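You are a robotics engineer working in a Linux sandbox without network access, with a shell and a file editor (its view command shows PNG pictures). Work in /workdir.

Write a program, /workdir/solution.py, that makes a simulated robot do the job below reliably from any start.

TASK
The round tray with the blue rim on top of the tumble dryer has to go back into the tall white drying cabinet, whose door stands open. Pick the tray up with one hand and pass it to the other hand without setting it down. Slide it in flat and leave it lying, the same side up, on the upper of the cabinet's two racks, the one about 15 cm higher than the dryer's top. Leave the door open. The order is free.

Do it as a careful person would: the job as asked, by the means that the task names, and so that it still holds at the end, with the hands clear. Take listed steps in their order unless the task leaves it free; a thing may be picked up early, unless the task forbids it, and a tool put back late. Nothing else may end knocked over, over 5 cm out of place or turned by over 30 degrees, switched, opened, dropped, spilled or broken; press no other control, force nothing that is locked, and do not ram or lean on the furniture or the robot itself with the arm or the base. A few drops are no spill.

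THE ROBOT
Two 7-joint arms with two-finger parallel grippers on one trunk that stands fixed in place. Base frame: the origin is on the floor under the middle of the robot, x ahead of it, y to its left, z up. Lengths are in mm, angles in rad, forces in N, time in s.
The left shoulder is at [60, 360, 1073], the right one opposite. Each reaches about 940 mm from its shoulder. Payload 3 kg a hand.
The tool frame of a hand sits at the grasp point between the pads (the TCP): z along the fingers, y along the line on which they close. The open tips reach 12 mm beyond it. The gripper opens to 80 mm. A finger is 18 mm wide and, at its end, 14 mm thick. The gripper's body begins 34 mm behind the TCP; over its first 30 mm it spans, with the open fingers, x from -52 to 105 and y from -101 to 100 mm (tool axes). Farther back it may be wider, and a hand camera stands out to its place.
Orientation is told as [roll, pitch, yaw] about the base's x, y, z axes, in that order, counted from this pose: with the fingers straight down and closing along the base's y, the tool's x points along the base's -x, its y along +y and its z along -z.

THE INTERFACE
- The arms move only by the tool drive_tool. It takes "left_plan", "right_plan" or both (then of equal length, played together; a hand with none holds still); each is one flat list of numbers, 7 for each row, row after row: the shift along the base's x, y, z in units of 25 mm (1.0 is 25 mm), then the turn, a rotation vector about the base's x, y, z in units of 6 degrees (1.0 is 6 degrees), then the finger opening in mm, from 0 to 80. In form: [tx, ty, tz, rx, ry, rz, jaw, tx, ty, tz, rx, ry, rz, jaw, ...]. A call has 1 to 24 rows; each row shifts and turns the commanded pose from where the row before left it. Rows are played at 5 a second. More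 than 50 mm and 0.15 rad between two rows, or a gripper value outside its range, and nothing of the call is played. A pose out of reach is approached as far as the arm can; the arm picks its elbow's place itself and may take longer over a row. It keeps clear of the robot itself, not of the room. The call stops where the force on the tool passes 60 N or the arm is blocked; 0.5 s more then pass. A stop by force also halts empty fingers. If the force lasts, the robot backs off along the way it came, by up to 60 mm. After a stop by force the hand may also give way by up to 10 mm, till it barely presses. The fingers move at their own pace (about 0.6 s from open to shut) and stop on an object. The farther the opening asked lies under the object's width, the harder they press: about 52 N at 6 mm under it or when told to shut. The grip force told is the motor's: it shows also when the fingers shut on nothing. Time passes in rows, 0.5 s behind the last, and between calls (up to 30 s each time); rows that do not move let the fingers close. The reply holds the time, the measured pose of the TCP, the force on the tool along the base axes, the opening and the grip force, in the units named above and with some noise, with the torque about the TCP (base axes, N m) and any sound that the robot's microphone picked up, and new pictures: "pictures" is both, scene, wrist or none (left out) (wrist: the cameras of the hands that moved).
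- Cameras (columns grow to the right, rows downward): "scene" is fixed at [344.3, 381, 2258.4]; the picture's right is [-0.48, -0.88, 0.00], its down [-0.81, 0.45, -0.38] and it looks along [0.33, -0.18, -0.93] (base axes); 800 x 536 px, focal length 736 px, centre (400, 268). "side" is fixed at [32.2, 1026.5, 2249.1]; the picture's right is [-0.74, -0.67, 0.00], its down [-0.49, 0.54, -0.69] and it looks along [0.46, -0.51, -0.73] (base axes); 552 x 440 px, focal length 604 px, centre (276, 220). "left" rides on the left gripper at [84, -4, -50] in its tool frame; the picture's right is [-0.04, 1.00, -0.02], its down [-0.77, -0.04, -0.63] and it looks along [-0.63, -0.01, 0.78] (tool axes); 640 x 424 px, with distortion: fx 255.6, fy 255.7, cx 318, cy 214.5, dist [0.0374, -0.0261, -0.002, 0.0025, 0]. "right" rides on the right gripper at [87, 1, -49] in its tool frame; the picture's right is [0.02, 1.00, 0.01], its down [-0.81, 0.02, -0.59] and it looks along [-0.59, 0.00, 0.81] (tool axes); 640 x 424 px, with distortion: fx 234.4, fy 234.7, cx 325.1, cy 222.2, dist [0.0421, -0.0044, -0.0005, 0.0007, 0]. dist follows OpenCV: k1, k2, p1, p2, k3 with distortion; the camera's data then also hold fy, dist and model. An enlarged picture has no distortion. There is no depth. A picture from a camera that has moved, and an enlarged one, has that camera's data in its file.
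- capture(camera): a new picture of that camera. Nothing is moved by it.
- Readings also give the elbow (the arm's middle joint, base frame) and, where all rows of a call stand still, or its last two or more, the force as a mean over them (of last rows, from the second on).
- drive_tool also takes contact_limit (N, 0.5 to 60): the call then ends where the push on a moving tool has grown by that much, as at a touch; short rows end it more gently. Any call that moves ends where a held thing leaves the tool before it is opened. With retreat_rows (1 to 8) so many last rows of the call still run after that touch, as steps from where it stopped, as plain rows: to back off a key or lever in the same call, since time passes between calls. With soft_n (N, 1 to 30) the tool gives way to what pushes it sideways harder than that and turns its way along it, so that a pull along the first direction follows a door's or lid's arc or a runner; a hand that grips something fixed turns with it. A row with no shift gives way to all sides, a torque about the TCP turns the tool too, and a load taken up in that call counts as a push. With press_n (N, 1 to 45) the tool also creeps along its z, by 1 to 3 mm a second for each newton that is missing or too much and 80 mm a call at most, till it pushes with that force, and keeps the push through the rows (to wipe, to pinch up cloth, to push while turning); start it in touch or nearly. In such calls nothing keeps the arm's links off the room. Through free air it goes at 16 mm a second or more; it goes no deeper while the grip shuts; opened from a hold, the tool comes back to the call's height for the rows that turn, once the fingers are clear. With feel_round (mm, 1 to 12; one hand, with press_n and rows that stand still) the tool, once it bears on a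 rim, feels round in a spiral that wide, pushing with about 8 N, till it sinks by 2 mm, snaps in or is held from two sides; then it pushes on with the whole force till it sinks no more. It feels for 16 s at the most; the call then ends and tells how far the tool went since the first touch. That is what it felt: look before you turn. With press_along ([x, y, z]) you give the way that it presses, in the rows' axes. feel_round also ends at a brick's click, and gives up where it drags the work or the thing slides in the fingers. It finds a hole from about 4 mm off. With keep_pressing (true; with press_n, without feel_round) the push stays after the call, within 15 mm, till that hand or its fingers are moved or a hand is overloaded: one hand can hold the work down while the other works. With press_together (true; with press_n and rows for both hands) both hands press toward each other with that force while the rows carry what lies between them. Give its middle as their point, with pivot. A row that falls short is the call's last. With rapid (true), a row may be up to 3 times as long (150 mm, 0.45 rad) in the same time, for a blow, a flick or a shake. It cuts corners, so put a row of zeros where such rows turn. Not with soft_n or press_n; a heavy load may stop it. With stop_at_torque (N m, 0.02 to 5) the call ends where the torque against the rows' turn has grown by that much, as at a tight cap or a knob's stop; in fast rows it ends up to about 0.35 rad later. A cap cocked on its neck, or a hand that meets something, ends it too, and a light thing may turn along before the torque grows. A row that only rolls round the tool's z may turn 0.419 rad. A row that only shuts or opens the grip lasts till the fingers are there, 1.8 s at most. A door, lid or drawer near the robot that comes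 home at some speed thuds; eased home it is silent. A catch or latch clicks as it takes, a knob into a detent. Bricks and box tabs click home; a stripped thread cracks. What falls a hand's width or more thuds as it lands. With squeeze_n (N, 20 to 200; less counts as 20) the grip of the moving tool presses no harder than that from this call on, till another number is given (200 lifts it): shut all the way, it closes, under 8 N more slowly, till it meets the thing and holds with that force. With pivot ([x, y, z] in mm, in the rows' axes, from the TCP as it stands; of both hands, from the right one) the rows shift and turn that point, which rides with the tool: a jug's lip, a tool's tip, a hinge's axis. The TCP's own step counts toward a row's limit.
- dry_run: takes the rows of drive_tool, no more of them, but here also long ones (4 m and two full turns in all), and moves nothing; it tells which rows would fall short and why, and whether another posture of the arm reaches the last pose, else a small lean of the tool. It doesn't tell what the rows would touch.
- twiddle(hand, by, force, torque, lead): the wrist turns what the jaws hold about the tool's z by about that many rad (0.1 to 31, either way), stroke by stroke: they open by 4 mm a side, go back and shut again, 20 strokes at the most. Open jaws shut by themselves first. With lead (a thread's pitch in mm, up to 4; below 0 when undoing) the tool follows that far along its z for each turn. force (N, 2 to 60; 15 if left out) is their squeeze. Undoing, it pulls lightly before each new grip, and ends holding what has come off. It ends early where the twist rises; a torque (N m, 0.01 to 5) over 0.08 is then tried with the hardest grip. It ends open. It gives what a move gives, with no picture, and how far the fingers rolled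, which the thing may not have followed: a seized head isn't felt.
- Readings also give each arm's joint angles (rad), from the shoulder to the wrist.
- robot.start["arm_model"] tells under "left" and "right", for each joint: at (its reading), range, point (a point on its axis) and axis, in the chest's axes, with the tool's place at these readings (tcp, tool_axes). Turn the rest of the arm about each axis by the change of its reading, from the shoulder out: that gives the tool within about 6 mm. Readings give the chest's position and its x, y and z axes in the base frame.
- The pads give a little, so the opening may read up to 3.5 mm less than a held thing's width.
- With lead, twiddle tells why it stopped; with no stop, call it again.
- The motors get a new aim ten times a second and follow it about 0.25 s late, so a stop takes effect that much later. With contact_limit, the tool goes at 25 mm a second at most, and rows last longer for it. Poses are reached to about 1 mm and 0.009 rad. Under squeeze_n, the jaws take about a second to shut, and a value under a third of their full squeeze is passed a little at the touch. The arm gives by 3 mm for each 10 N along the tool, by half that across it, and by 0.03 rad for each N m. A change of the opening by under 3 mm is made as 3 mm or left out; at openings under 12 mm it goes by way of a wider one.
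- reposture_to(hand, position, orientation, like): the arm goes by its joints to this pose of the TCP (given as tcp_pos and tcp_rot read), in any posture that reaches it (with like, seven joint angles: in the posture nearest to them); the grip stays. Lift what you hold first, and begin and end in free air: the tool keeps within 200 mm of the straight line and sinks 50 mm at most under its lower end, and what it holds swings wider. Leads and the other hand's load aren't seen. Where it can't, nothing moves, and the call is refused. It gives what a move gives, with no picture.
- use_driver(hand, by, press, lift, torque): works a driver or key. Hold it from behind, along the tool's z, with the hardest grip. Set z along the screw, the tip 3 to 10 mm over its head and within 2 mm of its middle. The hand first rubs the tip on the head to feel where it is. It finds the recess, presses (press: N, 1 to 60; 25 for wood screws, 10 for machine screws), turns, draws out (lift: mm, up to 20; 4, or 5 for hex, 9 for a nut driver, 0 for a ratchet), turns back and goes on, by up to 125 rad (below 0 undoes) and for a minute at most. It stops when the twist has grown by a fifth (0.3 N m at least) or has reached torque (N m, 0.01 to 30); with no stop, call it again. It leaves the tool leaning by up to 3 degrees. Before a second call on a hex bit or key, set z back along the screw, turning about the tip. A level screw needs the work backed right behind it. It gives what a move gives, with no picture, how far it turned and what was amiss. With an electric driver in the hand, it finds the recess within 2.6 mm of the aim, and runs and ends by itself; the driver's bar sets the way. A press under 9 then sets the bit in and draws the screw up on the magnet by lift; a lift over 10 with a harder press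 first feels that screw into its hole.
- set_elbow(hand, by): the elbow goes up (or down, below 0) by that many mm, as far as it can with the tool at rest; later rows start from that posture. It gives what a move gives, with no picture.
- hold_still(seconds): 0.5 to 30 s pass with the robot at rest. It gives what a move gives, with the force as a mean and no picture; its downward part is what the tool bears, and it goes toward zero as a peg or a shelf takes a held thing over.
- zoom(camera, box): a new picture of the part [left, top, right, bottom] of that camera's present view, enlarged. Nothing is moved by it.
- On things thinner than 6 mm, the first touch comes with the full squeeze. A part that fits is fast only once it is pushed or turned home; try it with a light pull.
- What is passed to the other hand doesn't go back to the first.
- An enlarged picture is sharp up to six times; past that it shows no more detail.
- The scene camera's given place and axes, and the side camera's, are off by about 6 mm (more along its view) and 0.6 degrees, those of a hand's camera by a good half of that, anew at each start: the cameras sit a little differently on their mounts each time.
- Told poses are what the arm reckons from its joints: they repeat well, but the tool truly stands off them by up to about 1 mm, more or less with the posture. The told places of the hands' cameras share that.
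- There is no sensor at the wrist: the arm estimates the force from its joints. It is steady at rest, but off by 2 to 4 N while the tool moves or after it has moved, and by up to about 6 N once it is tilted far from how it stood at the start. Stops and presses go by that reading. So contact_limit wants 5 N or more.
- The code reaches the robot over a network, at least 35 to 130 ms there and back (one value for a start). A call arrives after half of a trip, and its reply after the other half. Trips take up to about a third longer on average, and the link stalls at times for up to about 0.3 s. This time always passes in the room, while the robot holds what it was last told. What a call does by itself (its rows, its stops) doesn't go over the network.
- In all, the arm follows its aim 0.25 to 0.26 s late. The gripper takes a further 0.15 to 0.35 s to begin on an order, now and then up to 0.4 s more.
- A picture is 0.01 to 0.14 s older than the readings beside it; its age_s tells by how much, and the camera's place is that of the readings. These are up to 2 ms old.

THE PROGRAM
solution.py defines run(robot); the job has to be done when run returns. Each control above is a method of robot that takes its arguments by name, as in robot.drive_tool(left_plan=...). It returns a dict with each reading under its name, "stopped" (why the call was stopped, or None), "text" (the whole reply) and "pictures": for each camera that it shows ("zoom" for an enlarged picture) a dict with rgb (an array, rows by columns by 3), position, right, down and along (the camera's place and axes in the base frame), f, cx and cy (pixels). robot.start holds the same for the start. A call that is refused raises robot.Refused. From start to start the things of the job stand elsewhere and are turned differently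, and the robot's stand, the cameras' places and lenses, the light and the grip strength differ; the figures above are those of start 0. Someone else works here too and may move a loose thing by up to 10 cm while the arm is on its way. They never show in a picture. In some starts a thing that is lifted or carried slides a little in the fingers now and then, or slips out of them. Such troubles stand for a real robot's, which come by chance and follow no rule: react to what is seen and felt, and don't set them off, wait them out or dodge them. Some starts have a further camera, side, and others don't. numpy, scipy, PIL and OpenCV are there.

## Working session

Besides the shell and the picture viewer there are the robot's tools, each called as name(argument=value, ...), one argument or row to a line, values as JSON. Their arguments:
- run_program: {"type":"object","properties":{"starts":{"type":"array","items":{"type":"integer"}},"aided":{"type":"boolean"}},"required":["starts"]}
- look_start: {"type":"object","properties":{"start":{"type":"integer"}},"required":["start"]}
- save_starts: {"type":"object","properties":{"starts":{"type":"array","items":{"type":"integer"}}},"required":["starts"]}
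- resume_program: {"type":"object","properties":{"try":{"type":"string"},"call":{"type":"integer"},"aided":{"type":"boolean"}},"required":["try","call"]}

Start 0 reads:
clock: 0.0
left_tcp_pos: [439.2, 298.6, 1226.2]
left_tcp_rot: [0.0, 0.0, 0.0]
left_wrist_force: [0.0, 0.0, 0.0]
left_moment: [0.0, 0.0, 0.0]
left_grip_width: 80.0
left_gripper_force: 0.1
left_joint angles: [0.058, -0.548, 0.079, 2.208, 0.04, 1.482, 0.119]
left_elbow: [-35.0, 359.0, 1386.2]
right_tcp_pos: [543.7, -92.7, 1208.2]
right_tcp_rot: [0.002, -0.002, 0.0]
right_wrist_force: [0.0, 0.0, 0.0]
right_moment: [0.0, 0.0, 0.0]
right_grip_width: 80.0
right_gripper_force: 0.1
right_joint angles: [0.408, -0.033, 0.094, 1.754, 0.003, 1.417, 0.503]
right_elbow: [123.1, -323.9, 1390.9]
chest position: [-0.2, 0.0, 1073.0]
chest axes: [[1.0, 0.0, 0.0], [0.0, 1.0, 0.0], [0.0, 0.0, 1.0]]
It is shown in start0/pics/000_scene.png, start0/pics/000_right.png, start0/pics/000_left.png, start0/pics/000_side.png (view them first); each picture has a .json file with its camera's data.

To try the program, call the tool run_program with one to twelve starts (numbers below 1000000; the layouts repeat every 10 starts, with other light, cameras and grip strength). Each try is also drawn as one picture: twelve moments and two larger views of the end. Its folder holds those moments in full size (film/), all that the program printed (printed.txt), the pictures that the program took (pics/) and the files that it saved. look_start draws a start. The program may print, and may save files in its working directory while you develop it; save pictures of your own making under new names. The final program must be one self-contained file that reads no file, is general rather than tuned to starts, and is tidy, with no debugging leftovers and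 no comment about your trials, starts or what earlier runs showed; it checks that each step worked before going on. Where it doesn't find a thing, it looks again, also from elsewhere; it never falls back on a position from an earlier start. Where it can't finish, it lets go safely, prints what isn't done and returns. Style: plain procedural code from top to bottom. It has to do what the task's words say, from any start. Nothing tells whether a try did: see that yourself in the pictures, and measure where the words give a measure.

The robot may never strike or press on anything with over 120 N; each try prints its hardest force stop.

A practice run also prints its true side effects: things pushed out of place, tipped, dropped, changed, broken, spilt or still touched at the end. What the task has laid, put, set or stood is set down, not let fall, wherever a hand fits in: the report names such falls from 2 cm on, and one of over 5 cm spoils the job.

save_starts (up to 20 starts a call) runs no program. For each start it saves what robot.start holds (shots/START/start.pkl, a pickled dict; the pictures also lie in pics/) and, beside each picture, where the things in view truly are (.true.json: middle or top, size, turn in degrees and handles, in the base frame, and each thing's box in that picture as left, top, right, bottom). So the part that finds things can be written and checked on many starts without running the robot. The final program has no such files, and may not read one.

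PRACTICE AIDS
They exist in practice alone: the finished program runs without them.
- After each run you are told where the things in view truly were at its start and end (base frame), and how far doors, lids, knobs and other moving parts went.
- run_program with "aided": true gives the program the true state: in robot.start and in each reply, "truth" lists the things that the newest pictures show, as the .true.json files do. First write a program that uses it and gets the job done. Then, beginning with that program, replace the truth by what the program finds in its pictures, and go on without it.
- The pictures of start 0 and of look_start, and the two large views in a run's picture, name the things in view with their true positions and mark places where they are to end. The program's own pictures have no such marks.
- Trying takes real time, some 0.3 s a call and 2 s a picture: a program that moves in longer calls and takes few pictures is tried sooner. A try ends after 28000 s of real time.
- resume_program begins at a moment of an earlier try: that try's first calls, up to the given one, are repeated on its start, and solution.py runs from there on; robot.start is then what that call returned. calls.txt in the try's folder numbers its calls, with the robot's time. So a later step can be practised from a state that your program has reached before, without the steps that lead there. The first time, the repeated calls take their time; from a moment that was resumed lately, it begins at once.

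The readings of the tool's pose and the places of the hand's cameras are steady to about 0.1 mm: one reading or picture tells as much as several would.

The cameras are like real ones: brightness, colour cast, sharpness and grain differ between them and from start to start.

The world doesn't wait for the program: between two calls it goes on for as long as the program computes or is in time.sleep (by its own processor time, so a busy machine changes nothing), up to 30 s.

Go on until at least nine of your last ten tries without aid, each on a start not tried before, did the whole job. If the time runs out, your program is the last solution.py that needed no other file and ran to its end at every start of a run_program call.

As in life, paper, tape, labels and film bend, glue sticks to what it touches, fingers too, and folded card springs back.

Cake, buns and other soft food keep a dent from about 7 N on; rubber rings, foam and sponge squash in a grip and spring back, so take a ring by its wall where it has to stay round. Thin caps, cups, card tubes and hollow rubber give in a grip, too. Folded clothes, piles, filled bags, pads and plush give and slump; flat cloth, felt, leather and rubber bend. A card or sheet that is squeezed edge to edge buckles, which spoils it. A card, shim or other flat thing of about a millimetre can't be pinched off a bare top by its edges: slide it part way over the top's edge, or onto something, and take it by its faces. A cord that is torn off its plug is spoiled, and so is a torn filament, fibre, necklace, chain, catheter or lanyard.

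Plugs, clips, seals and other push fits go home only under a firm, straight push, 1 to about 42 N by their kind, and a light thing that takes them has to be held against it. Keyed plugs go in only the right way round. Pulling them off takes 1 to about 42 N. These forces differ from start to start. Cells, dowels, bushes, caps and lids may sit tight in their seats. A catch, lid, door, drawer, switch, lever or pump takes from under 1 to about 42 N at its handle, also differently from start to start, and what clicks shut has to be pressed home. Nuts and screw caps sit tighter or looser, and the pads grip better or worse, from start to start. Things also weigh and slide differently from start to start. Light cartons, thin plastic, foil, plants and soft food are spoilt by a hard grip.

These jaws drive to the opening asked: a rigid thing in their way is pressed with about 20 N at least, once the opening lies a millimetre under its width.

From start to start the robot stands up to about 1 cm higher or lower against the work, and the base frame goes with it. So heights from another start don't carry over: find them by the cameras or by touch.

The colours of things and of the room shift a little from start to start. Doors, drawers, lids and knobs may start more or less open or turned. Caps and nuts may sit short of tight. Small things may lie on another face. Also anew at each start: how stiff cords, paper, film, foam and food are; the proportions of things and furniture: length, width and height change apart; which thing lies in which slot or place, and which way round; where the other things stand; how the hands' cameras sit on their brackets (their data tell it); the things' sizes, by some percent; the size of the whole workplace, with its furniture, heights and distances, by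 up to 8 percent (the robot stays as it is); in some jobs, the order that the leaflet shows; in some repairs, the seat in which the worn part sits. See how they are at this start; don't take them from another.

```bash
cd /workdir && ls -laR . | head -60 && cat start0/pics/*.json; nproc; free -g; python3 -c "import cv2, numpy, scipy; print(cv2.__version__, numpy.__version__, scipy.__version__)"
```

```text
.:
total 16
drwxr-xr-x  4 agent agent 4096 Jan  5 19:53 .
drwxr-xr-x 22 root  root  4096 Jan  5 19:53 ..
drwxr-xr-x  2 agent agent 4096 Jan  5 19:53 pics
drwxr-xr-x  3 agent agent 4096 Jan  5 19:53 start0

./pics:
total 8
drwxr-xr-x 2 agent agent 4096 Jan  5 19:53 .
drwxr-xr-x 4 agent agent 4096 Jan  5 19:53 ..

./start0:
total 12
drwxr-xr-x 3 agent agent 4096 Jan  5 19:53 .
drwxr-xr-x 4 agent agent 4096 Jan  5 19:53 ..
drwxr-xr-x 2 agent agent 4096 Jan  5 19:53 pics

./start0/pics:
total 1604
drwxr-xr-x 2 agent agent   4096 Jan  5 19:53 .
drwxr-xr-x 3 agent agent   4096 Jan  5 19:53 ..
-rw-r--r-- 1 agent agent    275 Jan  1  1970 000_left.json
-rw-r--r-- 1 agent agent 312525 Jan  1  1970 000_left.png
-rw-r--r-- 1 agent agent    276 Jan  1  1970 000_right.json
-rw-r--r-- 1 agent agent 328566 Jan  1  1970 000_right.png
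-rw-r--r-- 1 agent agent    196 Jan  1  1970 000_scene.json
-rw-r--r-- 1 agent agent 580452 Jan  1  1970 000_scene.png
-rw-r--r-- 1 agent agent    197 Jan  1  1970 000_side.json
-rw-r--r-- 1 agent agent 388361 Jan  1  1970 000_side.png
{"position": [353.6, 293.6, 1276.5], "right": [0.0342, 0.9993, 0.0199], "down": [0.7739, -0.0391, 0.6321], "along": [0.6324, -0.0063, -0.7747], "f": 255.6, "cx": 318.0, "cy": 214.5, "fy": 255.7, "dist": [0.0374, -0.0261, -0.002, 0.0025, 0], "model": "radial", "age_s": 0.017}{"position": [458.2, -91.4, 1257.8], "right": [-0.0168, 0.9998, -0.0085], "down": [0.8039, 0.0185, 0.5945], "along": [0.5946, 0.0031, -0.8041], "f": 234.4, "cx": 325.1, "cy": 222.2, "fy": 234.7, "dist": [0.0421, -0.0044, -0.0005, 0.0007, 0], "model": "radial", "age_s": 0.026}{"position": [344.3, 381.0, 2258.4], "right": [-0.4822, -0.876, 0.0], "down": [-0.8117, 0.4468, -0.3762], "along": [0.3296, -0.1814, -0.9265], "f": 736.3, "cx": 400.0, "cy": 268.0, "age_s": 0.109}{"position": [32.2, 1026.5, 2249.1], "right": [-0.7418, -0.6707, 0.0], "down": [-0.4882, 0.5399, -0.6857], "along": [0.4599, -0.5086, -0.7279], "f": 604.4, "cx": 276.0, "cy": 220.0, "age_s": 0.083}2
               total        used        free      shared  buff/cache   available
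Mem:               3           0           3           0           0           3
Swap:              0           0           0
4.12.0 2.3.5 1.16.1
```

View /workdir/start0/pics/000_scene.png

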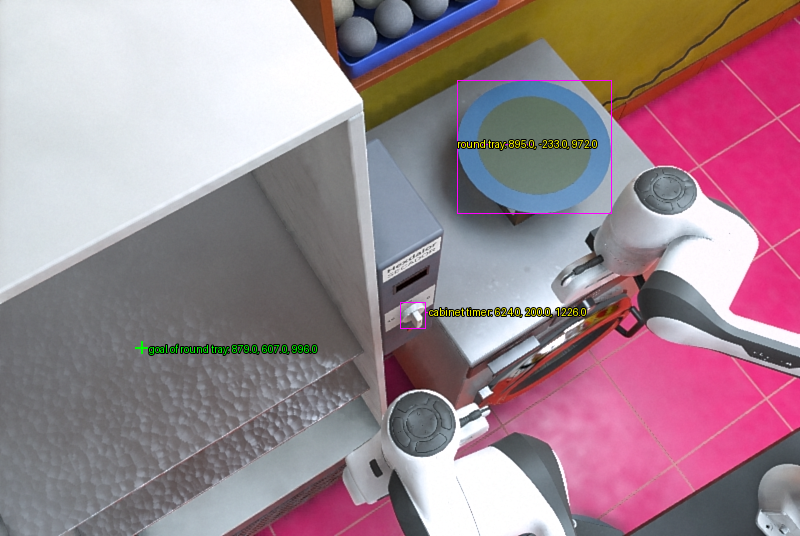

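View /workdir/start0/pics/000_side.png

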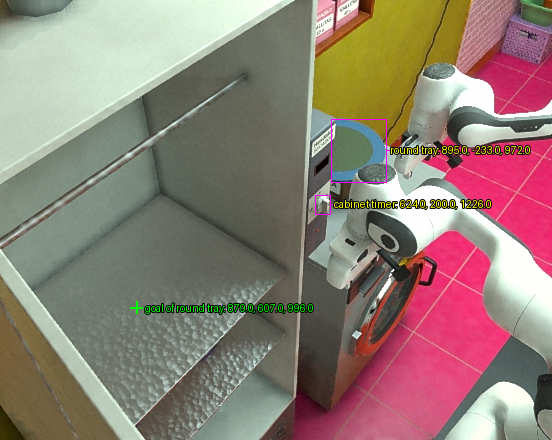

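View /workdir/start0/pics/000_left.png

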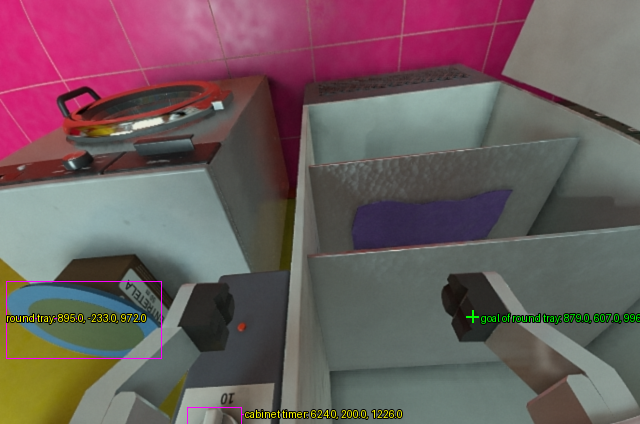

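View /workdir/start0/pics/000_right.png

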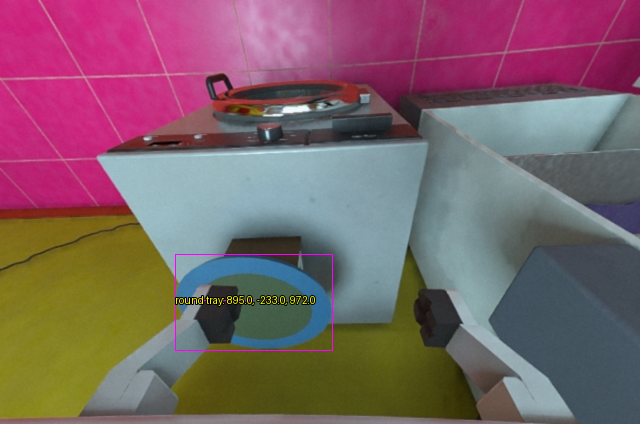

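save_starts(
  starts=[0,1,2,3,4,5,6,7,8,9,10,11,12,13,14,15,16,17,18,19],
)

```text
shots/0: start.pkl, pics/000_scene.true.json, pics/000_right.true.json, pics/000_left.true.json, pics/000_side.true.json
shots/1: start.pkl, pics/000_scene.true.json, pics/000_right.true.json, pics/000_left.true.json, pics/000_side.true.json
shots/2: start.pkl, pics/000_scene.true.json, pics/000_right.true.json, pics/000_left.true.json
shots/3: start.pkl, pics/000_scene.true.json, pics/000_right.true.json, pics/000_left.true.json
shots/4: start.pkl, pics/000_scene.true.json, pics/000_right.true.json, pics/000_left.true.json, pics/000_side.true.json
shots/5: start.pkl, pics/000_scene.true.json, pics/000_right.true.json, pics/000_left.true.json
shots/6: start.pkl, pics/000_scene.true.json, pics/000_right.true.json, pics/000_left.true.json, pics/000_side.true.json
shots/7: start.pkl, pics/000_scene.true.json, pics/000_right.true.json, pics/000_left.true.json, pics/000_side.true.json
shots/8: start.pkl, pics/000_scene.true.json, pics/000_right.true.json, pics/000_left.true.json
shots/9: start.pkl, pics/000_scene.true.json, pics/000_right.true.json, pics/000_left.true.json, pics/000_side.true.json
shots/10: start.pkl, pics/000_scene.true.json, pics/000_right.true.json, pics/000_left.true.json
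shots/11: start.pkl, pics/000_scene.true.json, pics/000_right.true.json, pics/000_left.true.json, pics/000_side.true.json
shots/12: start.pkl, pics/000_scene.true.json, pics/000_right.true.json, pics/000_left.true.json
shots/13: start.pkl, pics/000_scene.true.json, pics/000_right.true.json, pics/000_left.true.json, pics/000_side.true.json
shots/14: start.pkl, pics/000_scene.true.json, pics/000_right.true.json, pics/000_left.true.json
shots/15: start.pkl, pics/000_scene.true.json, pics/000_right.true.json, pics/000_left.true.json, pics/000_side.true.json
shots/16: start.pkl, pics/000_scene.true.json, pics/000_right.true.json, pics/000_left.true.json, pics/000_side.true.json
shots/17: start.pkl, pics/000_scene.true.json, pics/000_right.true.json, pics/000_left.true.json
shots/18: start.pkl, pics/000_scene.true.json, pics/000_right.true.json, pics/000_left.true.json, pics/000_side.true.json
shots/19: start.pkl, pics/000_scene.true.json, pics/000_right.true.json, pics/000_left.true.json
```

```bash
cd /workdir && ls shots/0 shots/0/pics; cat shots/0/pics/000_scene.true.json; echo; cat shots/0/pics/000_left.true.json; echo; python3 -c "
import pickle
d=pickle.load(open('shots/0/start.pkl','rb'))
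for k,v in d.items():
    if k=='pictures':
        for c,p in v.items(): print(c,{a:(b if a!='rgb' else b.shape) for a,b in p.items()})
    else: print(k,v)
"
```

```text
shots/0:
pics
start.pkl

shots/0/pics:
000_left.json
000_left.png
000_left.true.json
000_right.json
000_right.png
000_right.true.json
000_scene.json
000_scene.png
000_scene.true.json
000_side.json
000_side.png
000_side.true.json
{"time_s": 0.0, "things": [{"name": "round tray", "centre": [895.0, -233.0, 972.0], "size": [310.0, 310.0, 12.0], "yaw": -33.0, "tilt": 0, "foot_top_z": [966.0, 978.0], "box": [457, 80, 611, 213]}, {"name": "drying cabinet upper rack", "top": [879.0, 607.0, 996.0], "size": [600.0, 440.0], "yaw": -86.0}, {"name": "cabinet timer", "centre": [624.0, 200.0, 1226.0], "handles": [[616.0, 199.0, 1226.0]], "moves": "turns", "axis": [1.0, 0.07, 0.0], "pivot": [636.0, 200.0, 1226.0], "now": 0.0, "shut_open": [0.0, 270.0], "box": [400, 302, 425, 328]}]}
{"time_s": 0.0, "things": [{"name": "round tray", "centre": [895.0, -233.0, 972.0], "size": [310.0, 310.0, 12.0], "yaw": -33.0, "tilt": 0, "foot_top_z": [966.0, 978.0], "box": [6, 281, 161, 358]}, {"name": "drying cabinet upper rack", "top": [879.0, 607.0, 996.0], "size": [600.0, 440.0], "yaw": -86.0}, {"name": "cabinet timer", "centre": [624.0, 200.0, 1226.0], "handles": [[616.0, 199.0, 1226.0]], "moves": "turns", "axis": [1.0, 0.07, 0.0], "pivot": [636.0, 200.0, 1226.0], "now": 0.0, "shut_open": [0.0, 270.0], "box": [187, 407, 241, 449]}]}
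stopped None
text clock: 0.0
left_tcp_pos: [439.2, 298.6, 1226.2]
left_tcp_rot: [0.0, 0.0, 0.0]
left_wrist_force: [0.0, 0.0, 0.0]
left_moment: [0.0, 0.0, 0.0]
left_grip_width: 80.0
left_gripper_force: 0.1
left_joint angles: [0.058, -0.548, 0.079, 2.208, 0.04, 1.482, 0.119]
left_elbow: [-35.0, 359.0, 1386.2]
right_tcp_pos: [543.7, -92.7, 1208.2]
right_tcp_rot: [0.002, -0.002, 0.0]
right_wrist_force: [0.0, 0.0, 0.0]
right_moment: [0.0, 0.0, 0.0]
right_grip_width: 80.0
right_gripper_force: 0.1
right_joint angles: [0.408, -0.033, 0.094, 1.754, 0.003, 1.417, 0.503]
right_elbow: [123.1, -323.9, 1390.9]
chest position: [-0.2, 0.0, 1073.0]
chest axes: [[1.0, 0.0, 0.0], [0.0, 1.0, 0.0], [0.0, 0.0, 1.0]]
clock 0.0
left_tcp_pos [439.2, 298.6, 1226.2]
left_tcp_rot [0.0, 0.0, 0.0]
left_wrist_force [0.0, 0.0, 0.0]
left_moment [0.0, 0.0, 0.0]
left_grip_width 80.0
left_gripper_force 0.1
left_joint angles [0.058, -0.548, 0.079, 2.208, 0.04, 1.482, 0.119]
left_elbow [-35.0, 359.0, 1386.2]
right_tcp_pos [543.7, -92.7, 1208.2]
right_tcp_rot [0.002, -0.002, 0.0]
right_wrist_force [0.0, 0.0, 0.0]
right_moment [0.0, 0.0, 0.0]
right_grip_width 80.0
right_gripper_force 0.1
right_joint angles [0.408, -0.033, 0.094, 1.754, 0.003, 1.417, 0.503]
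right_elbow [123.1, -323.9, 1390.9]
chest position [-0.2, 0.0, 1073.0]
chest axes [[1.0, 0.0, 0.0], [0.0, 1.0, 0.0], [0.0, 0.0, 1.0]]
scene {'position': array([ 344.3,  381. , 2258.4]), 'right': array([-0.4822, -0.876 ,  0.    ]), 'down': array([-0.8117,  0.4468, -0.3762]), 'along': array([ 0.3296, -0.1814, -0.9265]), 'f': 736.3, 'cx': 400.0, 'cy': 268.0, 'age_s': 0.109, 'rgb': (536, 800, 3)}
right {'position': array([ 458.2,  -91.4, 1257.8]), 'right': array([-0.0168,  0.9998, -0.0085]), 'down': array([0.8039, 0.0185, 0.5945]), 'along': array([ 0.5946,  0.0031, -0.8041]), 'f': 234.4, 'cx': 325.1, 'cy': 222.2, 'fy': 234.7, 'dist': array([ 0.0421, -0.0044, -0.0005,  0.0007,  0.    ]), 'model': 'radial', 'age_s': 0.026, 'rgb': (424, 640, 3)}
left {'position': array([ 353.6,  293.6, 1276.5]), 'right': array([0.0342, 0.9993, 0.0199]), 'down': array([ 0.7739, -0.0391,  0.6321]), 'along': array([ 0.6324, -0.0063, -0.7747]), 'f': 255.6, 'cx': 318.0, 'cy': 214.5, 'fy': 255.7, 'dist': array([ 0.0374, -0.0261, -0.002 ,  0.0025,  0.    ]), 'model': 'radial', 'age_s': 0.017, 'rgb': (424, 640, 3)}
side {'position': array([  32.2, 1026.5, 2249.1]), 'right': array([-0.7418, -0.6707,  0.    ]), 'down': array([-0.4882,  0.5399, -0.6857]), 'along': array([ 0.4599, -0.5086, -0.7279]), 'f': 604.4, 'cx': 276.0, 'cy': 220.0, 'age_s': 0.083, 'rgb': (440, 552, 3)}
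arm_model {'left': {'at': [0.0569, -0.54856, 0.07802, 2.20767, 0.04049, 1.48126, 0.11956], 'range': [[-2.86234, 2.86234], [-1.72788, 1.72788], [-2.86234, 2.86234], [0.10472, 3.03687], [-2.86234, 2.86234], [-0.57596, 3.12414], [-3.64774, 2.07694]], 'point': [[60.0, 360.0, 0.0], [60.0, 360.0, 0.0], [-104.5, 369.4, 269.6], [-34.8, 359.0, 312.5], [351.8, 309.0, 360.3], [351.8, 309.0, 360.3], [439.2, 298.5, 253.3]], 'axis': [[0.0, 0.0, -1.0], [0.0568, 0.9984, 0.0], [0.5206, -0.0296, -0.8533], [0.123, 0.9916, 0.0406], [-0.9889, 0.119, 0.0895], [0.1195, 0.9928, 0.0002], [0.0, -0.0002, 1.0]], 'slides': [False, False, False, False, False, False, False], 'tcp': [439.2, 298.6, 153.3], 'tool_axes': [[-1.0, 0.0003, 0.0], [0.0003, 1.0, 0.0002], [0.0, 0.0002, -1.0]]}, 'right': {'at': [0.40823, -0.03246, 0.0946, 1.75458, 0.00314, 1.41738, 0.50196], 'range': [[-2.86234, 2.86234], [-1.72788, 1.72788], [-2.86234, 2.86234], [0.10472, 3.03687], [-2.86234, 2.86234], [-0.57596, 3.12414], [-3.64774, 2.07694]], 'point': [[60.0, -360.0, 0.0], [60.0, -360.0, 0.0], [50.6, -364.1, 315.8], [122.8, -324.3, 318.5], [466.4, -135.4, 342.1], [466.4, -135.4, 342.1], [543.7, -92.9, 235.3]], 'axis': [[0.0, 0.0, 1.0], [-0.397, 0.9178, 0.0], [-0.0298, -0.0129, 0.9995], [-0.4818, 0.8763, -0.0031], [0.8665, 0.4759, -0.1508], [-0.4814, 0.8765, 0.0001], [0.0017, 0.001, -1.0]], 'slides': [False, False, False, False, False, False, False], 'tcp': [543.8, -92.8, 135.3], 'tool_axes': [[-1.0, -0.0002, -0.0017], [-0.0002, 1.0, 0.001], [0.0017, 0.001, -1.0]]}}
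```

```bash
cd /workdir && mkdir -p dev && cat > dev/mont.py <<'E'
import sys, cv2, numpy as np
def mont(files, out, cols=3, w=640):
    ims=[]
    for f in files:
        im=cv2.imread(f) if isinstance(f,str) else f
        im=cv2.resize(im,(w,int(im.shape[0]*w/im.shape[1])),interpolation=cv2.INTER_AREA)
        if isinstance(f,str): cv2.putText(im,f[-32:],(5,15),0,0.5,(0,255,255),1)
        ims.append(im)
    h=max(i.shape[0] for i in ims)
    ims=[np.pad(i,((0,h-i.shape[0]),(0,0),(0,0))) for i in ims]
    while len(ims)%cols: ims.append(np.zeros_like(ims[0]))
    cv2.imwrite(out,np.vstack([np.hstack(ims[i:i+cols]) for i in range(0,len(ims),cols)]))
if __name__=='__main__':
    mont(sys.argv[4:],sys.argv[1],int(sys.argv[2]),int(sys.argv[3]))
E
python3 dev/mont.py dev/m1.png 3 640 shots/{1,2,3,4,5,6,7,8,9}/pics/000_scene.png
python3 -c "
import pickle,json,glob
for s in range(20):
    d=pickle.load(open(f'shots/{s}/start.pkl','rb'))
    print(s,d['left_tcp_pos'],d['right_tcp_pos'],d['chest position'],d['pictures']['scene']['position'],d['pictures']['scene']['along'],d['pictures']['scene']['f'],d['pictures']['scene']['rgb'].shape)
    t=json.load(open(f'shots/{s}/pics/000_scene.true.json'))
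    print('   ',t)
"
```

```text
0 [439.2, 298.6, 1226.2] [543.7, -92.7, 1208.2] [-0.2, 0.0, 1073.0] [ 344.3  381.  2258.4] [ 0.3296 -0.1814 -0.9265] 736.3 (536, 800, 3)
    {'time_s': 0.0, 'things': [{'name': 'round tray', 'centre': [895.0, -233.0, 972.0], 'size': [310.0, 310.0, 12.0], 'yaw': -33.0, 'tilt': 0, 'foot_top_z': [966.0, 978.0], 'box': [457, 80, 611, 213]}, {'name': 'drying cabinet upper rack', 'top': [879.0, 607.0, 996.0], 'size': [600.0, 440.0], 'yaw': -86.0}, {'name': 'cabinet timer', 'centre': [624.0, 200.0, 1226.0], 'handles': [[616.0, 199.0, 1226.0]], 'moves': 'turns', 'axis': [1.0, 0.07, 0.0], 'pivot': [636.0, 200.0, 1226.0], 'now': 0.0, 'shut_open': [0.0, 270.0], 'box': [400, 302, 425, 328]}]}
1 [473.9, 307.7, 1198.2] [545.1, -218.2, 1261.4] [0.1, -0.0, 1073.0] [ 293.3  163.6 2287.1] [ 0.3532 -0.0437 -0.9345] 587.1 (536, 800, 3)
    {'time_s': 0.0, 'things': [{'name': 'round tray', 'centre': [748.0, -379.0, 977.0], 'size': [310.0, 310.0, 12.0], 'yaw': 141.0, 'tilt': 0, 'foot_top_z': [971.0, 983.0], 'box': [534, 203, 655, 322]}, {'name': 'drying cabinet upper rack', 'top': [875.0, 561.0, 1001.0], 'size': [600.0, 440.0], 'yaw': -89.0}, {'name': 'cabinet timer', 'centre': [602.0, 164.0, 1231.0], 'handles': [[594.0, 164.0, 1231.0]], 'moves': 'turns', 'axis': [1.0, 0.02, 0.0], 'pivot': [614.0, 165.0, 1231.0], 'now': 0.0, 'shut_open': [0.0, 270.0], 'box': [365, 309, 386, 328]}, {'name': 'fusing tape box', 'centre': [758.0, -372.0, 911.0], 'size': [220.0, 160.0, 120.0], 'yaw': -179.0, 'tilt': 0, 'foot_top_z': [851.0, 971.0]}]}
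2 [491.7, 150.6, 1207.2] [556.2, -207.7, 1284.5] [0.2, -0.0, 1073.0] [ -66.8    6.9 1545.3] [ 0.9044  0.064  -0.4218] 318.3 (536, 800, 3)
    {'time_s': 0.0, 'things': [{'name': 'round tray', 'centre': [905.0, -363.0, 977.0], 'size': [310.0, 310.0, 12.0], 'yaw': -4.0, 'tilt': 0, 'foot_top_z': [971.0, 983.0], 'box': [485, 281, 583, 331]}, {'name': 'drying cabinet upper rack', 'top': [868.0, 455.0, 1001.0], 'size': [600.0, 440.0], 'yaw': -88.0}, {'name': 'cabinet timer', 'centre': [597.0, 57.0, 1231.0], 'handles': [[588.0, 57.0, 1231.0]], 'moves': 'turns', 'axis': [1.0, 0.03, 0.0], 'pivot': [608.0, 57.0, 1231.0], 'now': 0.0, 'shut_open': [0.0, 270.0], 'box': [402, 260, 411, 280]}]}
3 [497.3, 225.4, 1229.0] [663.5, -216.4, 1217.9] [-0.1, -0.0, 1073.2] [ 339.6  857.1 1972. ] [ 0.3385 -0.5996 -0.7252] 719.4 (536, 800, 3)
    {'time_s': 0.0, 'things': [{'name': 'round tray', 'centre': [791.0, -383.0, 973.0], 'size': [310.0, 310.0, 12.0], 'yaw': -104.0, 'tilt': 0, 'foot_top_z': [967.0, 979.0], 'box': [469, 110, 544, 198]}, {'name': 'drying cabinet upper rack', 'top': [930.0, 502.0, 997.0], 'size': [600.0, 440.0], 'yaw': -90.0}, {'name': 'cabinet timer', 'centre': [652.0, 110.0, 1227.0], 'handles': [[643.0, 110.0, 1227.0]], 'moves': 'turns', 'axis': [1.0, 0.01, 0.0], 'pivot': [663.0, 110.0, 1227.0], 'now': 0.0, 'shut_open': [0.0, 270.0], 'box': [451, 205, 474, 233]}, {'name': 'fusing tape box', 'centre': [799.0, -376.0, 907.0], 'size': [220.0, 160.0, 120.0], 'yaw': -180.0, 'tilt': 0, 'foot_top_z': [847.0, 967.0], 'box': [468, 193, 514, 227]}]}
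4 [499.7, 239.5, 1201.0] [480.4, -224.9, 1286.4] [-0.1, 0.2, 1073.0] [ 437.8   28.9 2290.8] [ 0.2694 -0.0865 -0.9591] 736.3 (536, 800, 3)
    {'time_s': 0.0, 'things': [{'name': 'round tray', 'centre': [847.0, -401.0, 974.0], 'size': [310.0, 310.0, 12.0], 'yaw': 38.0, 'tilt': 0, 'foot_top_z': [968.0, 980.0], 'box': [463, 121, 625, 272]}, {'name': 'drying cabinet upper rack', 'top': [944.0, 438.0, 998.0], 'size': [600.0, 440.0], 'yaw': -92.0}, {'name': 'cabinet timer', 'centre': [652.0, 56.0, 1228.0], 'handles': [[643.0, 56.0, 1228.0]], 'moves': 'turns', 'axis': [1.0, -0.03, 0.0], 'pivot': [663.0, 55.0, 1228.0], 'now': 0.0, 'shut_open': [0.0, 270.0], 'box': [317, 328, 345, 352]}]}
5 [415.9, 299.7, 1293.3] [667.1, -209.4, 1204.7] [0.3, -0.2, 1073.1] [ 206.   669.5 2128.8] [ 0.4677 -0.3054 -0.8295] 600.5 (536, 800, 3)
    {'time_s': 0.0, 'things': [{'name': 'round tray', 'centre': [763.0, -279.0, 980.0], 'size': [310.0, 310.0, 12.0], 'yaw': 161.0, 'tilt': 0, 'foot_top_z': [974.0, 986.0], 'box': [532, 142, 658, 239]}, {'name': 'drying cabinet upper rack', 'top': [877.0, 595.0, 1004.0], 'size': [600.0, 440.0], 'yaw': -88.0}, {'name': 'cabinet timer', 'centre': [612.0, 193.0, 1234.0], 'handles': [[604.0, 193.0, 1234.0]], 'moves': 'turns', 'axis': [1.0, 0.04, 0.0], 'pivot': [624.0, 193.0, 1234.0], 'now': 0.0, 'shut_open': [0.0, 270.0], 'box': [485, 247, 505, 270]}, {'name': 'fusing tape box', 'centre': [776.0, -285.0, 914.0], 'size': [220.0, 160.0, 120.0], 'yaw': -178.0, 'tilt': 0, 'foot_top_z': [854.0, 974.0], 'box': [530, 191, 615, 247]}, {'name': 'felt dryer ball', 'centre': [1053.0, -165.0, 1306.0], 'size': [64.0, 64.0, 60.0], 'yaw': -177.0, 'tilt': 0, 'foot_top_z': [1276.0, 1336.0], 'box': [512, 20, 519, 41]}, {'name': 'dryer sheets box', 'centre': [1053.0, -323.0, 1327.0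], 'size': [130.0, 60.0, 110.0], 'yaw': -86.0, 'tilt': 0, 'foot_top_z': [1272.0, 1382.0], 'box': [527, 0, 588, 35]}, {'name': 'tumble dryer program dial', 'centre': [569.0, -214.0, 781.0], 'handles': [[567.0, -214.0, 781.0]], 'moves': 'turns', 'axis': [1.0, 0.04, 0.0], 'pivot': [579.0, -214.0, 781.0], 'now': -0.0, 'shut_open': [0.0, 315.0]}, {'name': 'dryer ball tray', 'centre': [1083.0, -58.0, 1292.0], 'size': [300.0, 170.0, 40.0], 'yaw': -87.0, 'tilt': 0, 'foot_top_z': [1272.0, 1312.0], 'box': [509, 16, 533, 56]}]}
6 [533.1, 279.1, 1266.3] [595.7, -131.0, 1195.7] [-0.1, 0.1, 1072.9] [ 351.8  328.4 2217.1] [ 0.3175 -0.094  -0.9436] 602.1 (536, 800, 3)
    {'time_s': 0.0, 'things': [{'name': 'round tray', 'centre': [729.0, -234.0, 971.0], 'size': [310.0, 310.0, 12.0], 'yaw': 152.0, 'tilt': 0, 'foot_top_z': [965.0, 977.0], 'box': [519, 163, 630, 291]}, {'name': 'drying cabinet upper rack', 'top': [911.0, 555.0, 995.0], 'size': [600.0, 440.0], 'yaw': -91.0}, {'name': 'cabinet timer', 'centre': [620.0, 172.0, 1225.0], 'handles': [[612.0, 172.0, 1225.0]], 'moves': 'turns', 'axis': [1.0, -0.02, 0.0], 'pivot': [632.0, 171.0, 1225.0], 'now': 0.0, 'shut_open': [0.0, 270.0], 'box': [427, 278, 450, 300]}, {'name': 'fusing tape box', 'centre': [754.0, -232.0, 905.0], 'size': [220.0, 160.0, 120.0], 'yaw': 179.0, 'tilt': 0, 'foot_top_z': [845.0, 965.0], 'box': [549, 276, 563, 286]}, {'name': 'tumble dryer program dial', 'centre': [549.0, -232.0, 772.0], 'handles': [[547.0, -232.0, 772.0]], 'moves': 'turns', 'axis': [1.0, -0.02, 0.0], 'pivot': [560.0, -232.0, 772.0], 'now': -0.0, 'shut_open': [0.0, 315.0], 'box': [580, 314, 602, 329]}, {'name': 'tumble dryer water tank', 'centre': [636.0, -51.0, 764.0], 'handles': [[540.0, -47.0, 746.0]], 'moves': 'slides', 'axis': [-1.0, 0.02, 0.0],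 'now': 0.0, 'shut_open': [0.0, 200.0], 'box': [493, 320, 564, 355]}]}
7 [493.8, 234.2, 1187.2] [510.0, -236.2, 1284.3] [-0.1, -0.0, 1073.0] [ 159.3 -674.2 1702.5] [ 0.4212  0.5396 -0.729 ] 679.6 (536, 800, 3)
    {'time_s': 0.0, 'things': [{'name': 'round tray', 'centre': [745.0, -296.0, 970.0], 'size': [310.0, 310.0, 12.0], 'yaw': 45.0, 'tilt': 0, 'foot_top_z': [964.0, 976.0], 'box': [446, 218, 665, 383]}, {'name': 'cabinet timer', 'centre': [596.0, -10.0, 1224.0], 'handles': [[588.0, -11.0, 1224.0]], 'moves': 'turns', 'axis': [1.0, 0.07, 0.0], 'pivot': [607.0, -9.0, 1224.0], 'now': 0.0, 'shut_open': [0.0, 270.0], 'box': [334, 91, 345, 105]}]}
8 [465.7, 351.2, 1252.6] [470.8, -116.4, 1273.7] [-0.2, -0.1, 1073.1] [  28.2 1022.2 2288.2] [ 0.4421 -0.4921 -0.7499] 736.3 (536, 800, 3)
    {'time_s': 0.0, 'things': [{'name': 'round tray', 'centre': [858.0, -185.0, 985.0], 'size': [310.0, 310.0, 12.0], 'yaw': -44.0, 'tilt': 0, 'foot_top_z': [979.0, 991.0], 'box': [477, 142, 540, 214]}, {'name': 'drying cabinet upper rack', 'top': [835.0, 639.0, 1009.0], 'size': [600.0, 440.0], 'yaw': -84.0}, {'name': 'cabinet timer', 'centre': [597.0, 221.0, 1239.0], 'handles': [[589.0, 220.0, 1239.0]], 'moves': 'turns', 'axis': [0.99, 0.11, 0.0], 'pivot': [609.0, 222.0, 1239.0], 'now': 0.0, 'shut_open': [0.0, 270.0]}]}
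9 [635.5, 282.4, 1221.9] [552.2, -265.9, 1237.0] [0.0, 0.1, 1073.0] [ 391.3  303.  2270.5] [ 0.2533 -0.1863 -0.9493] 736.3 (536, 800, 3)
    {'time_s': 0.0, 'things': [{'name': 'round tray', 'centre': [683.0, -340.0, 973.0], 'size': [310.0, 310.0, 12.0], 'yaw': 66.0, 'tilt': 0, 'foot_top_z': [967.0, 979.0], 'box': [489, 100, 648, 245]}, {'name': 'drying cabinet upper rack', 'top': [924.0, 487.0, 997.0], 'size': [600.0, 440.0], 'yaw': -89.0}, {'name': 'cabinet timer', 'centre': [651.0, 91.0, 1227.0], 'handles': [[643.0, 91.0, 1227.0]], 'moves': 'turns', 'axis': [1.0, 0.02, 0.0], 'pivot': [663.0, 92.0, 1227.0], 'now': 0.0, 'shut_open': [0.0, 270.0], 'box': [389, 257, 413, 283]}, {'name': 'fusing tape box', 'centre': [698.0, -348.0, 907.0], 'size': [220.0, 160.0, 120.0], 'yaw': -179.0, 'tilt': 0, 'foot_top_z': [847.0, 967.0], 'box': [553, 243, 566, 250]}]}
10 [500.6, 391.6, 1188.3] [555.4, -72.3, 1249.5] [0.2, -0.2, 1072.9] [ -68.9    9.8 1537.2] [ 0.864   0.0889 -0.4956] 356.6 (536, 800, 3)
    {'time_s': 0.0, 'things': [{'name': 'round tray', 'centre': [895.0, -233.0, 972.0], 'size': [310.0, 310.0, 12.0], 'yaw': -33.0, 'tilt': 0, 'foot_top_z': [966.0, 978.0], 'box': [462, 249, 569, 305]}, {'name': 'drying cabinet upper rack', 'top': [879.0, 607.0, 996.0], 'size': [600.0, 440.0], 'yaw': -86.0}, {'name': 'cabinet timer', 'centre': [624.0, 200.0, 1226.0], 'handles': [[616.0, 199.0, 1226.0]], 'moves': 'turns', 'axis': [1.0, 0.07, 0.0], 'pivot': [636.0, 200.0, 1226.0], 'now': 0.0, 'shut_open': [0.0, 270.0], 'box': [337, 218, 356, 239]}]}
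11 [449.6, 182.6, 1284.2] [595.7, -236.3, 1225.2] [0.1, -0.0, 1072.9] [ 350.7  391.4 2292.3] [ 0.2794 -0.2281 -0.9327] 736.3 (536, 800, 3)
    {'time_s': 0.0, 'things': [{'name': 'round tray', 'centre': [748.0, -379.0, 977.0], 'size': [310.0, 310.0, 12.0], 'yaw': 141.0, 'tilt': 0, 'foot_top_z': [971.0, 983.0], 'box': [497, 82, 632, 213]}, {'name': 'drying cabinet upper rack', 'top': [875.0, 561.0, 1001.0], 'size': [600.0, 440.0], 'yaw': -89.0}, {'name': 'cabinet timer', 'centre': [602.0, 164.0, 1231.0], 'handles': [[594.0, 164.0, 1231.0]], 'moves': 'turns', 'axis': [1.0, 0.02, 0.0], 'pivot': [614.0, 165.0, 1231.0], 'now': 0.0, 'shut_open': [0.0, 270.0], 'box': [403, 308, 427, 333]}, {'name': 'fusing tape box', 'centre': [758.0, -372.0, 911.0], 'size': [220.0, 160.0, 120.0], 'yaw': -179.0, 'tilt': 0, 'foot_top_z': [851.0, 971.0], 'box': [494, 150, 584, 230]}, {'name': 'tumble dryer program dial', 'centre': [550.0, -242.0, 778.0], 'handles': [[548.0, -242.0, 778.0]], 'moves': 'turns', 'axis': [1.0, 0.02, 0.0], 'pivot': [561.0, -242.0, 778.0], 'now': -0.0, 'shut_open': [0.0, 315.0], 'box': [558, 278, 581, 300]}]}
12 [500.0, 251.0, 1225.9] [594.3, -255.4, 1274.8] [0.1, -0.1, 1073.2] [ -71.5   17.4 1531.9] [ 0.8254  0.1545 -0.543 ] 398.5 (536, 800, 3)
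    {'time_s': 0.0, 'things': [{'name': 'round tray', 'centre': [905.0, -363.0, 977.0], 'size': [310.0, 310.0, 12.0], 'yaw': -4.0, 'tilt': 0, 'foot_top_z': [971.0, 983.0], 'box': [549, 230, 682, 297]}, {'name': 'drying cabinet upper rack', 'top': [868.0, 455.0, 1001.0], 'size': [600.0, 440.0], 'yaw': -88.0}, {'name': 'cabinet timer', 'centre': [597.0, 57.0, 1231.0], 'handles': [[588.0, 57.0, 1231.0]], 'moves': 'turns', 'axis': [1.0, 0.03, 0.0], 'pivot': [608.0, 57.0, 1231.0], 'now': 0.0, 'shut_open': [0.0, 270.0], 'box': [434, 193, 457, 219]}, {'name': 'felt dryer ball', 'centre': [1032.0, -236.0, 1303.0], 'size': [64.0, 64.0, 60.0], 'yaw': -178.0, 'tilt': 0, 'foot_top_z': [1273.0, 1333.0], 'box': [567, 103, 595, 118]}, {'name': 'felt dryer ball', 'centre': [1034.0, -306.0, 1303.0], 'size': [64.0, 64.0, 60.0], 'yaw': -178.0, 'tilt': 0, 'foot_top_z': [1273.0, 1333.0], 'box': [597, 104, 623, 118]}, {'name': 'felt dryer ball', 'centre': [1030.0, -166.0, 1303.0], 'size': [64.0, 64.0, 60.0], 'yaw': -178.0, 'tilt': 0, 'foot_top_z': [1273.0, 1333.0], 'box': [538, 102, 565, 117]}]}
13 [589.7, 337.6, 1200.4] [536.9, -258.4, 1284.8] [-0.2, 0.1, 1073.2] [ 370.2 1002.8 2330.6] [ 0.2606 -0.5626 -0.7846] 736.3 (536, 800, 3)
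    {'time_s': 0.0, 'things': [{'name': 'round tray', 'centre': [791.0, -383.0, 973.0], 'size': [310.0, 310.0, 12.0], 'yaw': -104.0, 'tilt': 0, 'foot_top_z': [967.0, 979.0], 'box': [448, 115, 528, 198]}, {'name': 'drying cabinet upper rack', 'top': [930.0, 502.0, 997.0], 'size': [600.0, 440.0], 'yaw': -90.0}, {'name': 'cabinet timer', 'centre': [652.0, 110.0, 1227.0], 'handles': [[643.0, 110.0, 1227.0]], 'moves': 'turns', 'axis': [1.0, 0.01, 0.0], 'pivot': [663.0, 110.0, 1227.0], 'now': 0.0, 'shut_open': [0.0, 270.0], 'box': [450, 228, 463, 236]}]}
14 [573.0, 242.5, 1238.8] [502.2, -252.8, 1258.9] [0.0, -0.0, 1072.9] [ 221.5  858.3 2321.1] [ 0.3683 -0.5029 -0.782 ] 736.3 (536, 800, 3)
    {'time_s': 0.0, 'things': [{'name': 'round tray', 'centre': [847.0, -401.0, 974.0], 'size': [310.0, 310.0, 12.0], 'yaw': 38.0, 'tilt': 0, 'foot_top_z': [968.0, 980.0], 'box': [452, 135, 548, 219]}, {'name': 'drying cabinet upper rack', 'top': [944.0, 438.0, 998.0], 'size': [600.0, 440.0], 'yaw': -92.0}, {'name': 'cabinet timer', 'centre': [652.0, 56.0, 1228.0], 'handles': [[643.0, 56.0, 1228.0]], 'moves': 'turns', 'axis': [1.0, -0.03, 0.0], 'pivot': [663.0, 55.0, 1228.0], 'now': 0.0, 'shut_open': [0.0, 270.0]}]}
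15 [522.6, 292.4, 1197.7] [462.9, -145.7, 1269.8] [0.0, 0.1, 1073.3] [ 307.5  208.3 2267.5] [ 0.3958  0.0163 -0.9182] 714.1 (536, 800, 3)
    {'time_s': 0.0, 'things': [{'name': 'round tray', 'centre': [763.0, -279.0, 980.0], 'size': [310.0, 310.0, 12.0], 'yaw': 161.0, 'tilt': 0, 'foot_top_z': [974.0, 986.0], 'box': [590, 259, 758, 417]}, {'name': 'drying cabinet upper rack', 'top': [877.0, 595.0, 1004.0], 'size': [600.0, 440.0], 'yaw': -88.0}, {'name': 'cabinet timer', 'centre': [612.0, 193.0, 1234.0], 'handles': [[604.0, 193.0, 1234.0]], 'moves': 'turns', 'axis': [1.0, 0.04, 0.0], 'pivot': [624.0, 193.0, 1234.0], 'now': 0.0, 'shut_open': [0.0, 270.0], 'box': [409, 354, 436, 378]}]}
16 [453.6, 270.8, 1196.6] [600.6, -172.2, 1237.2] [0.1, 0.1, 1073.0] [ 228.3  813.4 1992.7] [ 0.4891 -0.4316 -0.758 ] 602.3 (536, 800, 3)
    {'time_s': 0.0, 'things': [{'name': 'round tray', 'centre': [729.0, -234.0, 971.0], 'size': [310.0, 310.0, 12.0], 'yaw': 152.0, 'tilt': 0, 'foot_top_z': [965.0, 977.0], 'box': [537, 165, 651, 247]}, {'name': 'drying cabinet upper rack', 'top': [911.0, 555.0, 995.0], 'size': [600.0, 440.0], 'yaw': -91.0}, {'name': 'cabinet timer', 'centre': [620.0, 172.0, 1225.0], 'handles': [[612.0, 172.0, 1225.0]], 'moves': 'turns', 'axis': [1.0, -0.02, 0.0], 'pivot': [632.0, 171.0, 1225.0], 'now': 0.0, 'shut_open': [0.0, 270.0], 'box': [515, 228, 537, 253]}, {'name': 'fusing tape box', 'centre': [754.0, -232.0, 905.0], 'size': [220.0, 160.0, 120.0], 'yaw': 179.0, 'tilt': 0, 'foot_top_z': [845.0, 965.0], 'box': [535, 233, 561, 261]}]}
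17 [482.0, 201.1, 1184.1] [602.2, -193.3, 1184.8] [0.1, -0.1, 1073.1] [  79.9  843.7 2208.9] [ 0.3987 -0.5256 -0.7515] 736.3 (536, 800, 3)
    {'time_s': 0.0, 'things': [{'name': 'round tray', 'centre': [745.0, -296.0, 970.0], 'size': [310.0, 310.0, 12.0], 'yaw': 45.0, 'tilt': 0, 'foot_top_z': [964.0, 976.0], 'box': [466, 164, 534, 253]}, {'name': 'drying cabinet upper rack', 'top': [849.0, 399.0, 994.0], 'size': [600.0, 440.0], 'yaw': -86.0}, {'name': 'fusing tape box', 'centre': [761.0, -308.0, 904.0], 'size': [220.0, 160.0, 120.0], 'yaw': -176.0, 'tilt': 0, 'foot_top_z': [844.0, 964.0], 'box': [484, 249, 500, 257]}, {'name': 'tumble dryer water tank', 'centre': [633.0, -230.0, 762.0], 'handles': [[537.0, -235.0, 745.0]], 'moves': 'slides', 'axis': [-1.0, -0.07, 0.0], 'now': 0.0, 'shut_open': [0.0, 200.0], 'box': [490, 308, 530, 338]}]}
18 [536.7, 351.6, 1262.3] [479.5, -75.5, 1262.3] [-0.0, -0.1, 1073.0] [-227.5  851.2 1467.6] [ 0.8595 -0.4038 -0.3134] 592.2 (536, 800, 3)
    {'time_s': 0.0, 'things': [{'name': 'round tray', 'centre': [858.0, -185.0, 985.0], 'size': [310.0, 310.0, 12.0], 'yaw': -44.0, 'tilt': 0, 'foot_top_z': [979.0, 991.0], 'box': [536, 259, 657, 302]}, {'name': 'drying cabinet upper rack', 'top': [835.0, 639.0, 1009.0], 'size': [600.0, 440.0], 'yaw': -84.0}, {'name': 'cabinet timer', 'centre': [597.0, 221.0, 1239.0], 'handles': [[589.0, 220.0, 1239.0]], 'moves': 'turns', 'axis': [0.99, 0.11, 0.0], 'pivot': [609.0, 222.0, 1239.0], 'now': 0.0, 'shut_open': [0.0, 270.0], 'box': [515, 202, 536, 228]}]}
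19 [630.6, 231.9, 1273.6] [579.8, -169.7, 1282.9] [0.2, -0.2, 1072.8] [-169.5  918.8 2082.5] [ 0.5363 -0.537  -0.6512] 736.3 (536, 800, 3)
    {'time_s': 0.0, 'things': [{'name': 'round tray', 'centre': [683.0, -340.0, 973.0], 'size': [310.0, 310.0, 12.0], 'yaw': 66.0, 'tilt': 0, 'foot_top_z': [967.0, 979.0], 'box': [490, 174, 570, 248]}, {'name': 'drying cabinet upper rack', 'top': [924.0, 487.0, 997.0], 'size': [600.0, 440.0], 'yaw': -89.0}, {'name': 'cabinet timer', 'centre': [651.0, 91.0, 1227.0], 'handles': [[643.0, 91.0, 1227.0]], 'moves': 'turns', 'axis': [1.0, 0.02, 0.0], 'pivot': [663.0, 92.0, 1227.0], 'now': 0.0, 'shut_open': [0.0, 270.0], 'box': [387, 195, 404, 218]}, {'name': 'fusing tape box', 'centre': [698.0, -348.0, 907.0], 'size': [220.0, 160.0, 120.0], 'yaw': -179.0, 'tilt': 0, 'foot_top_z': [847.0, 967.0], 'box': [533, 241, 553, 259]}]}
```

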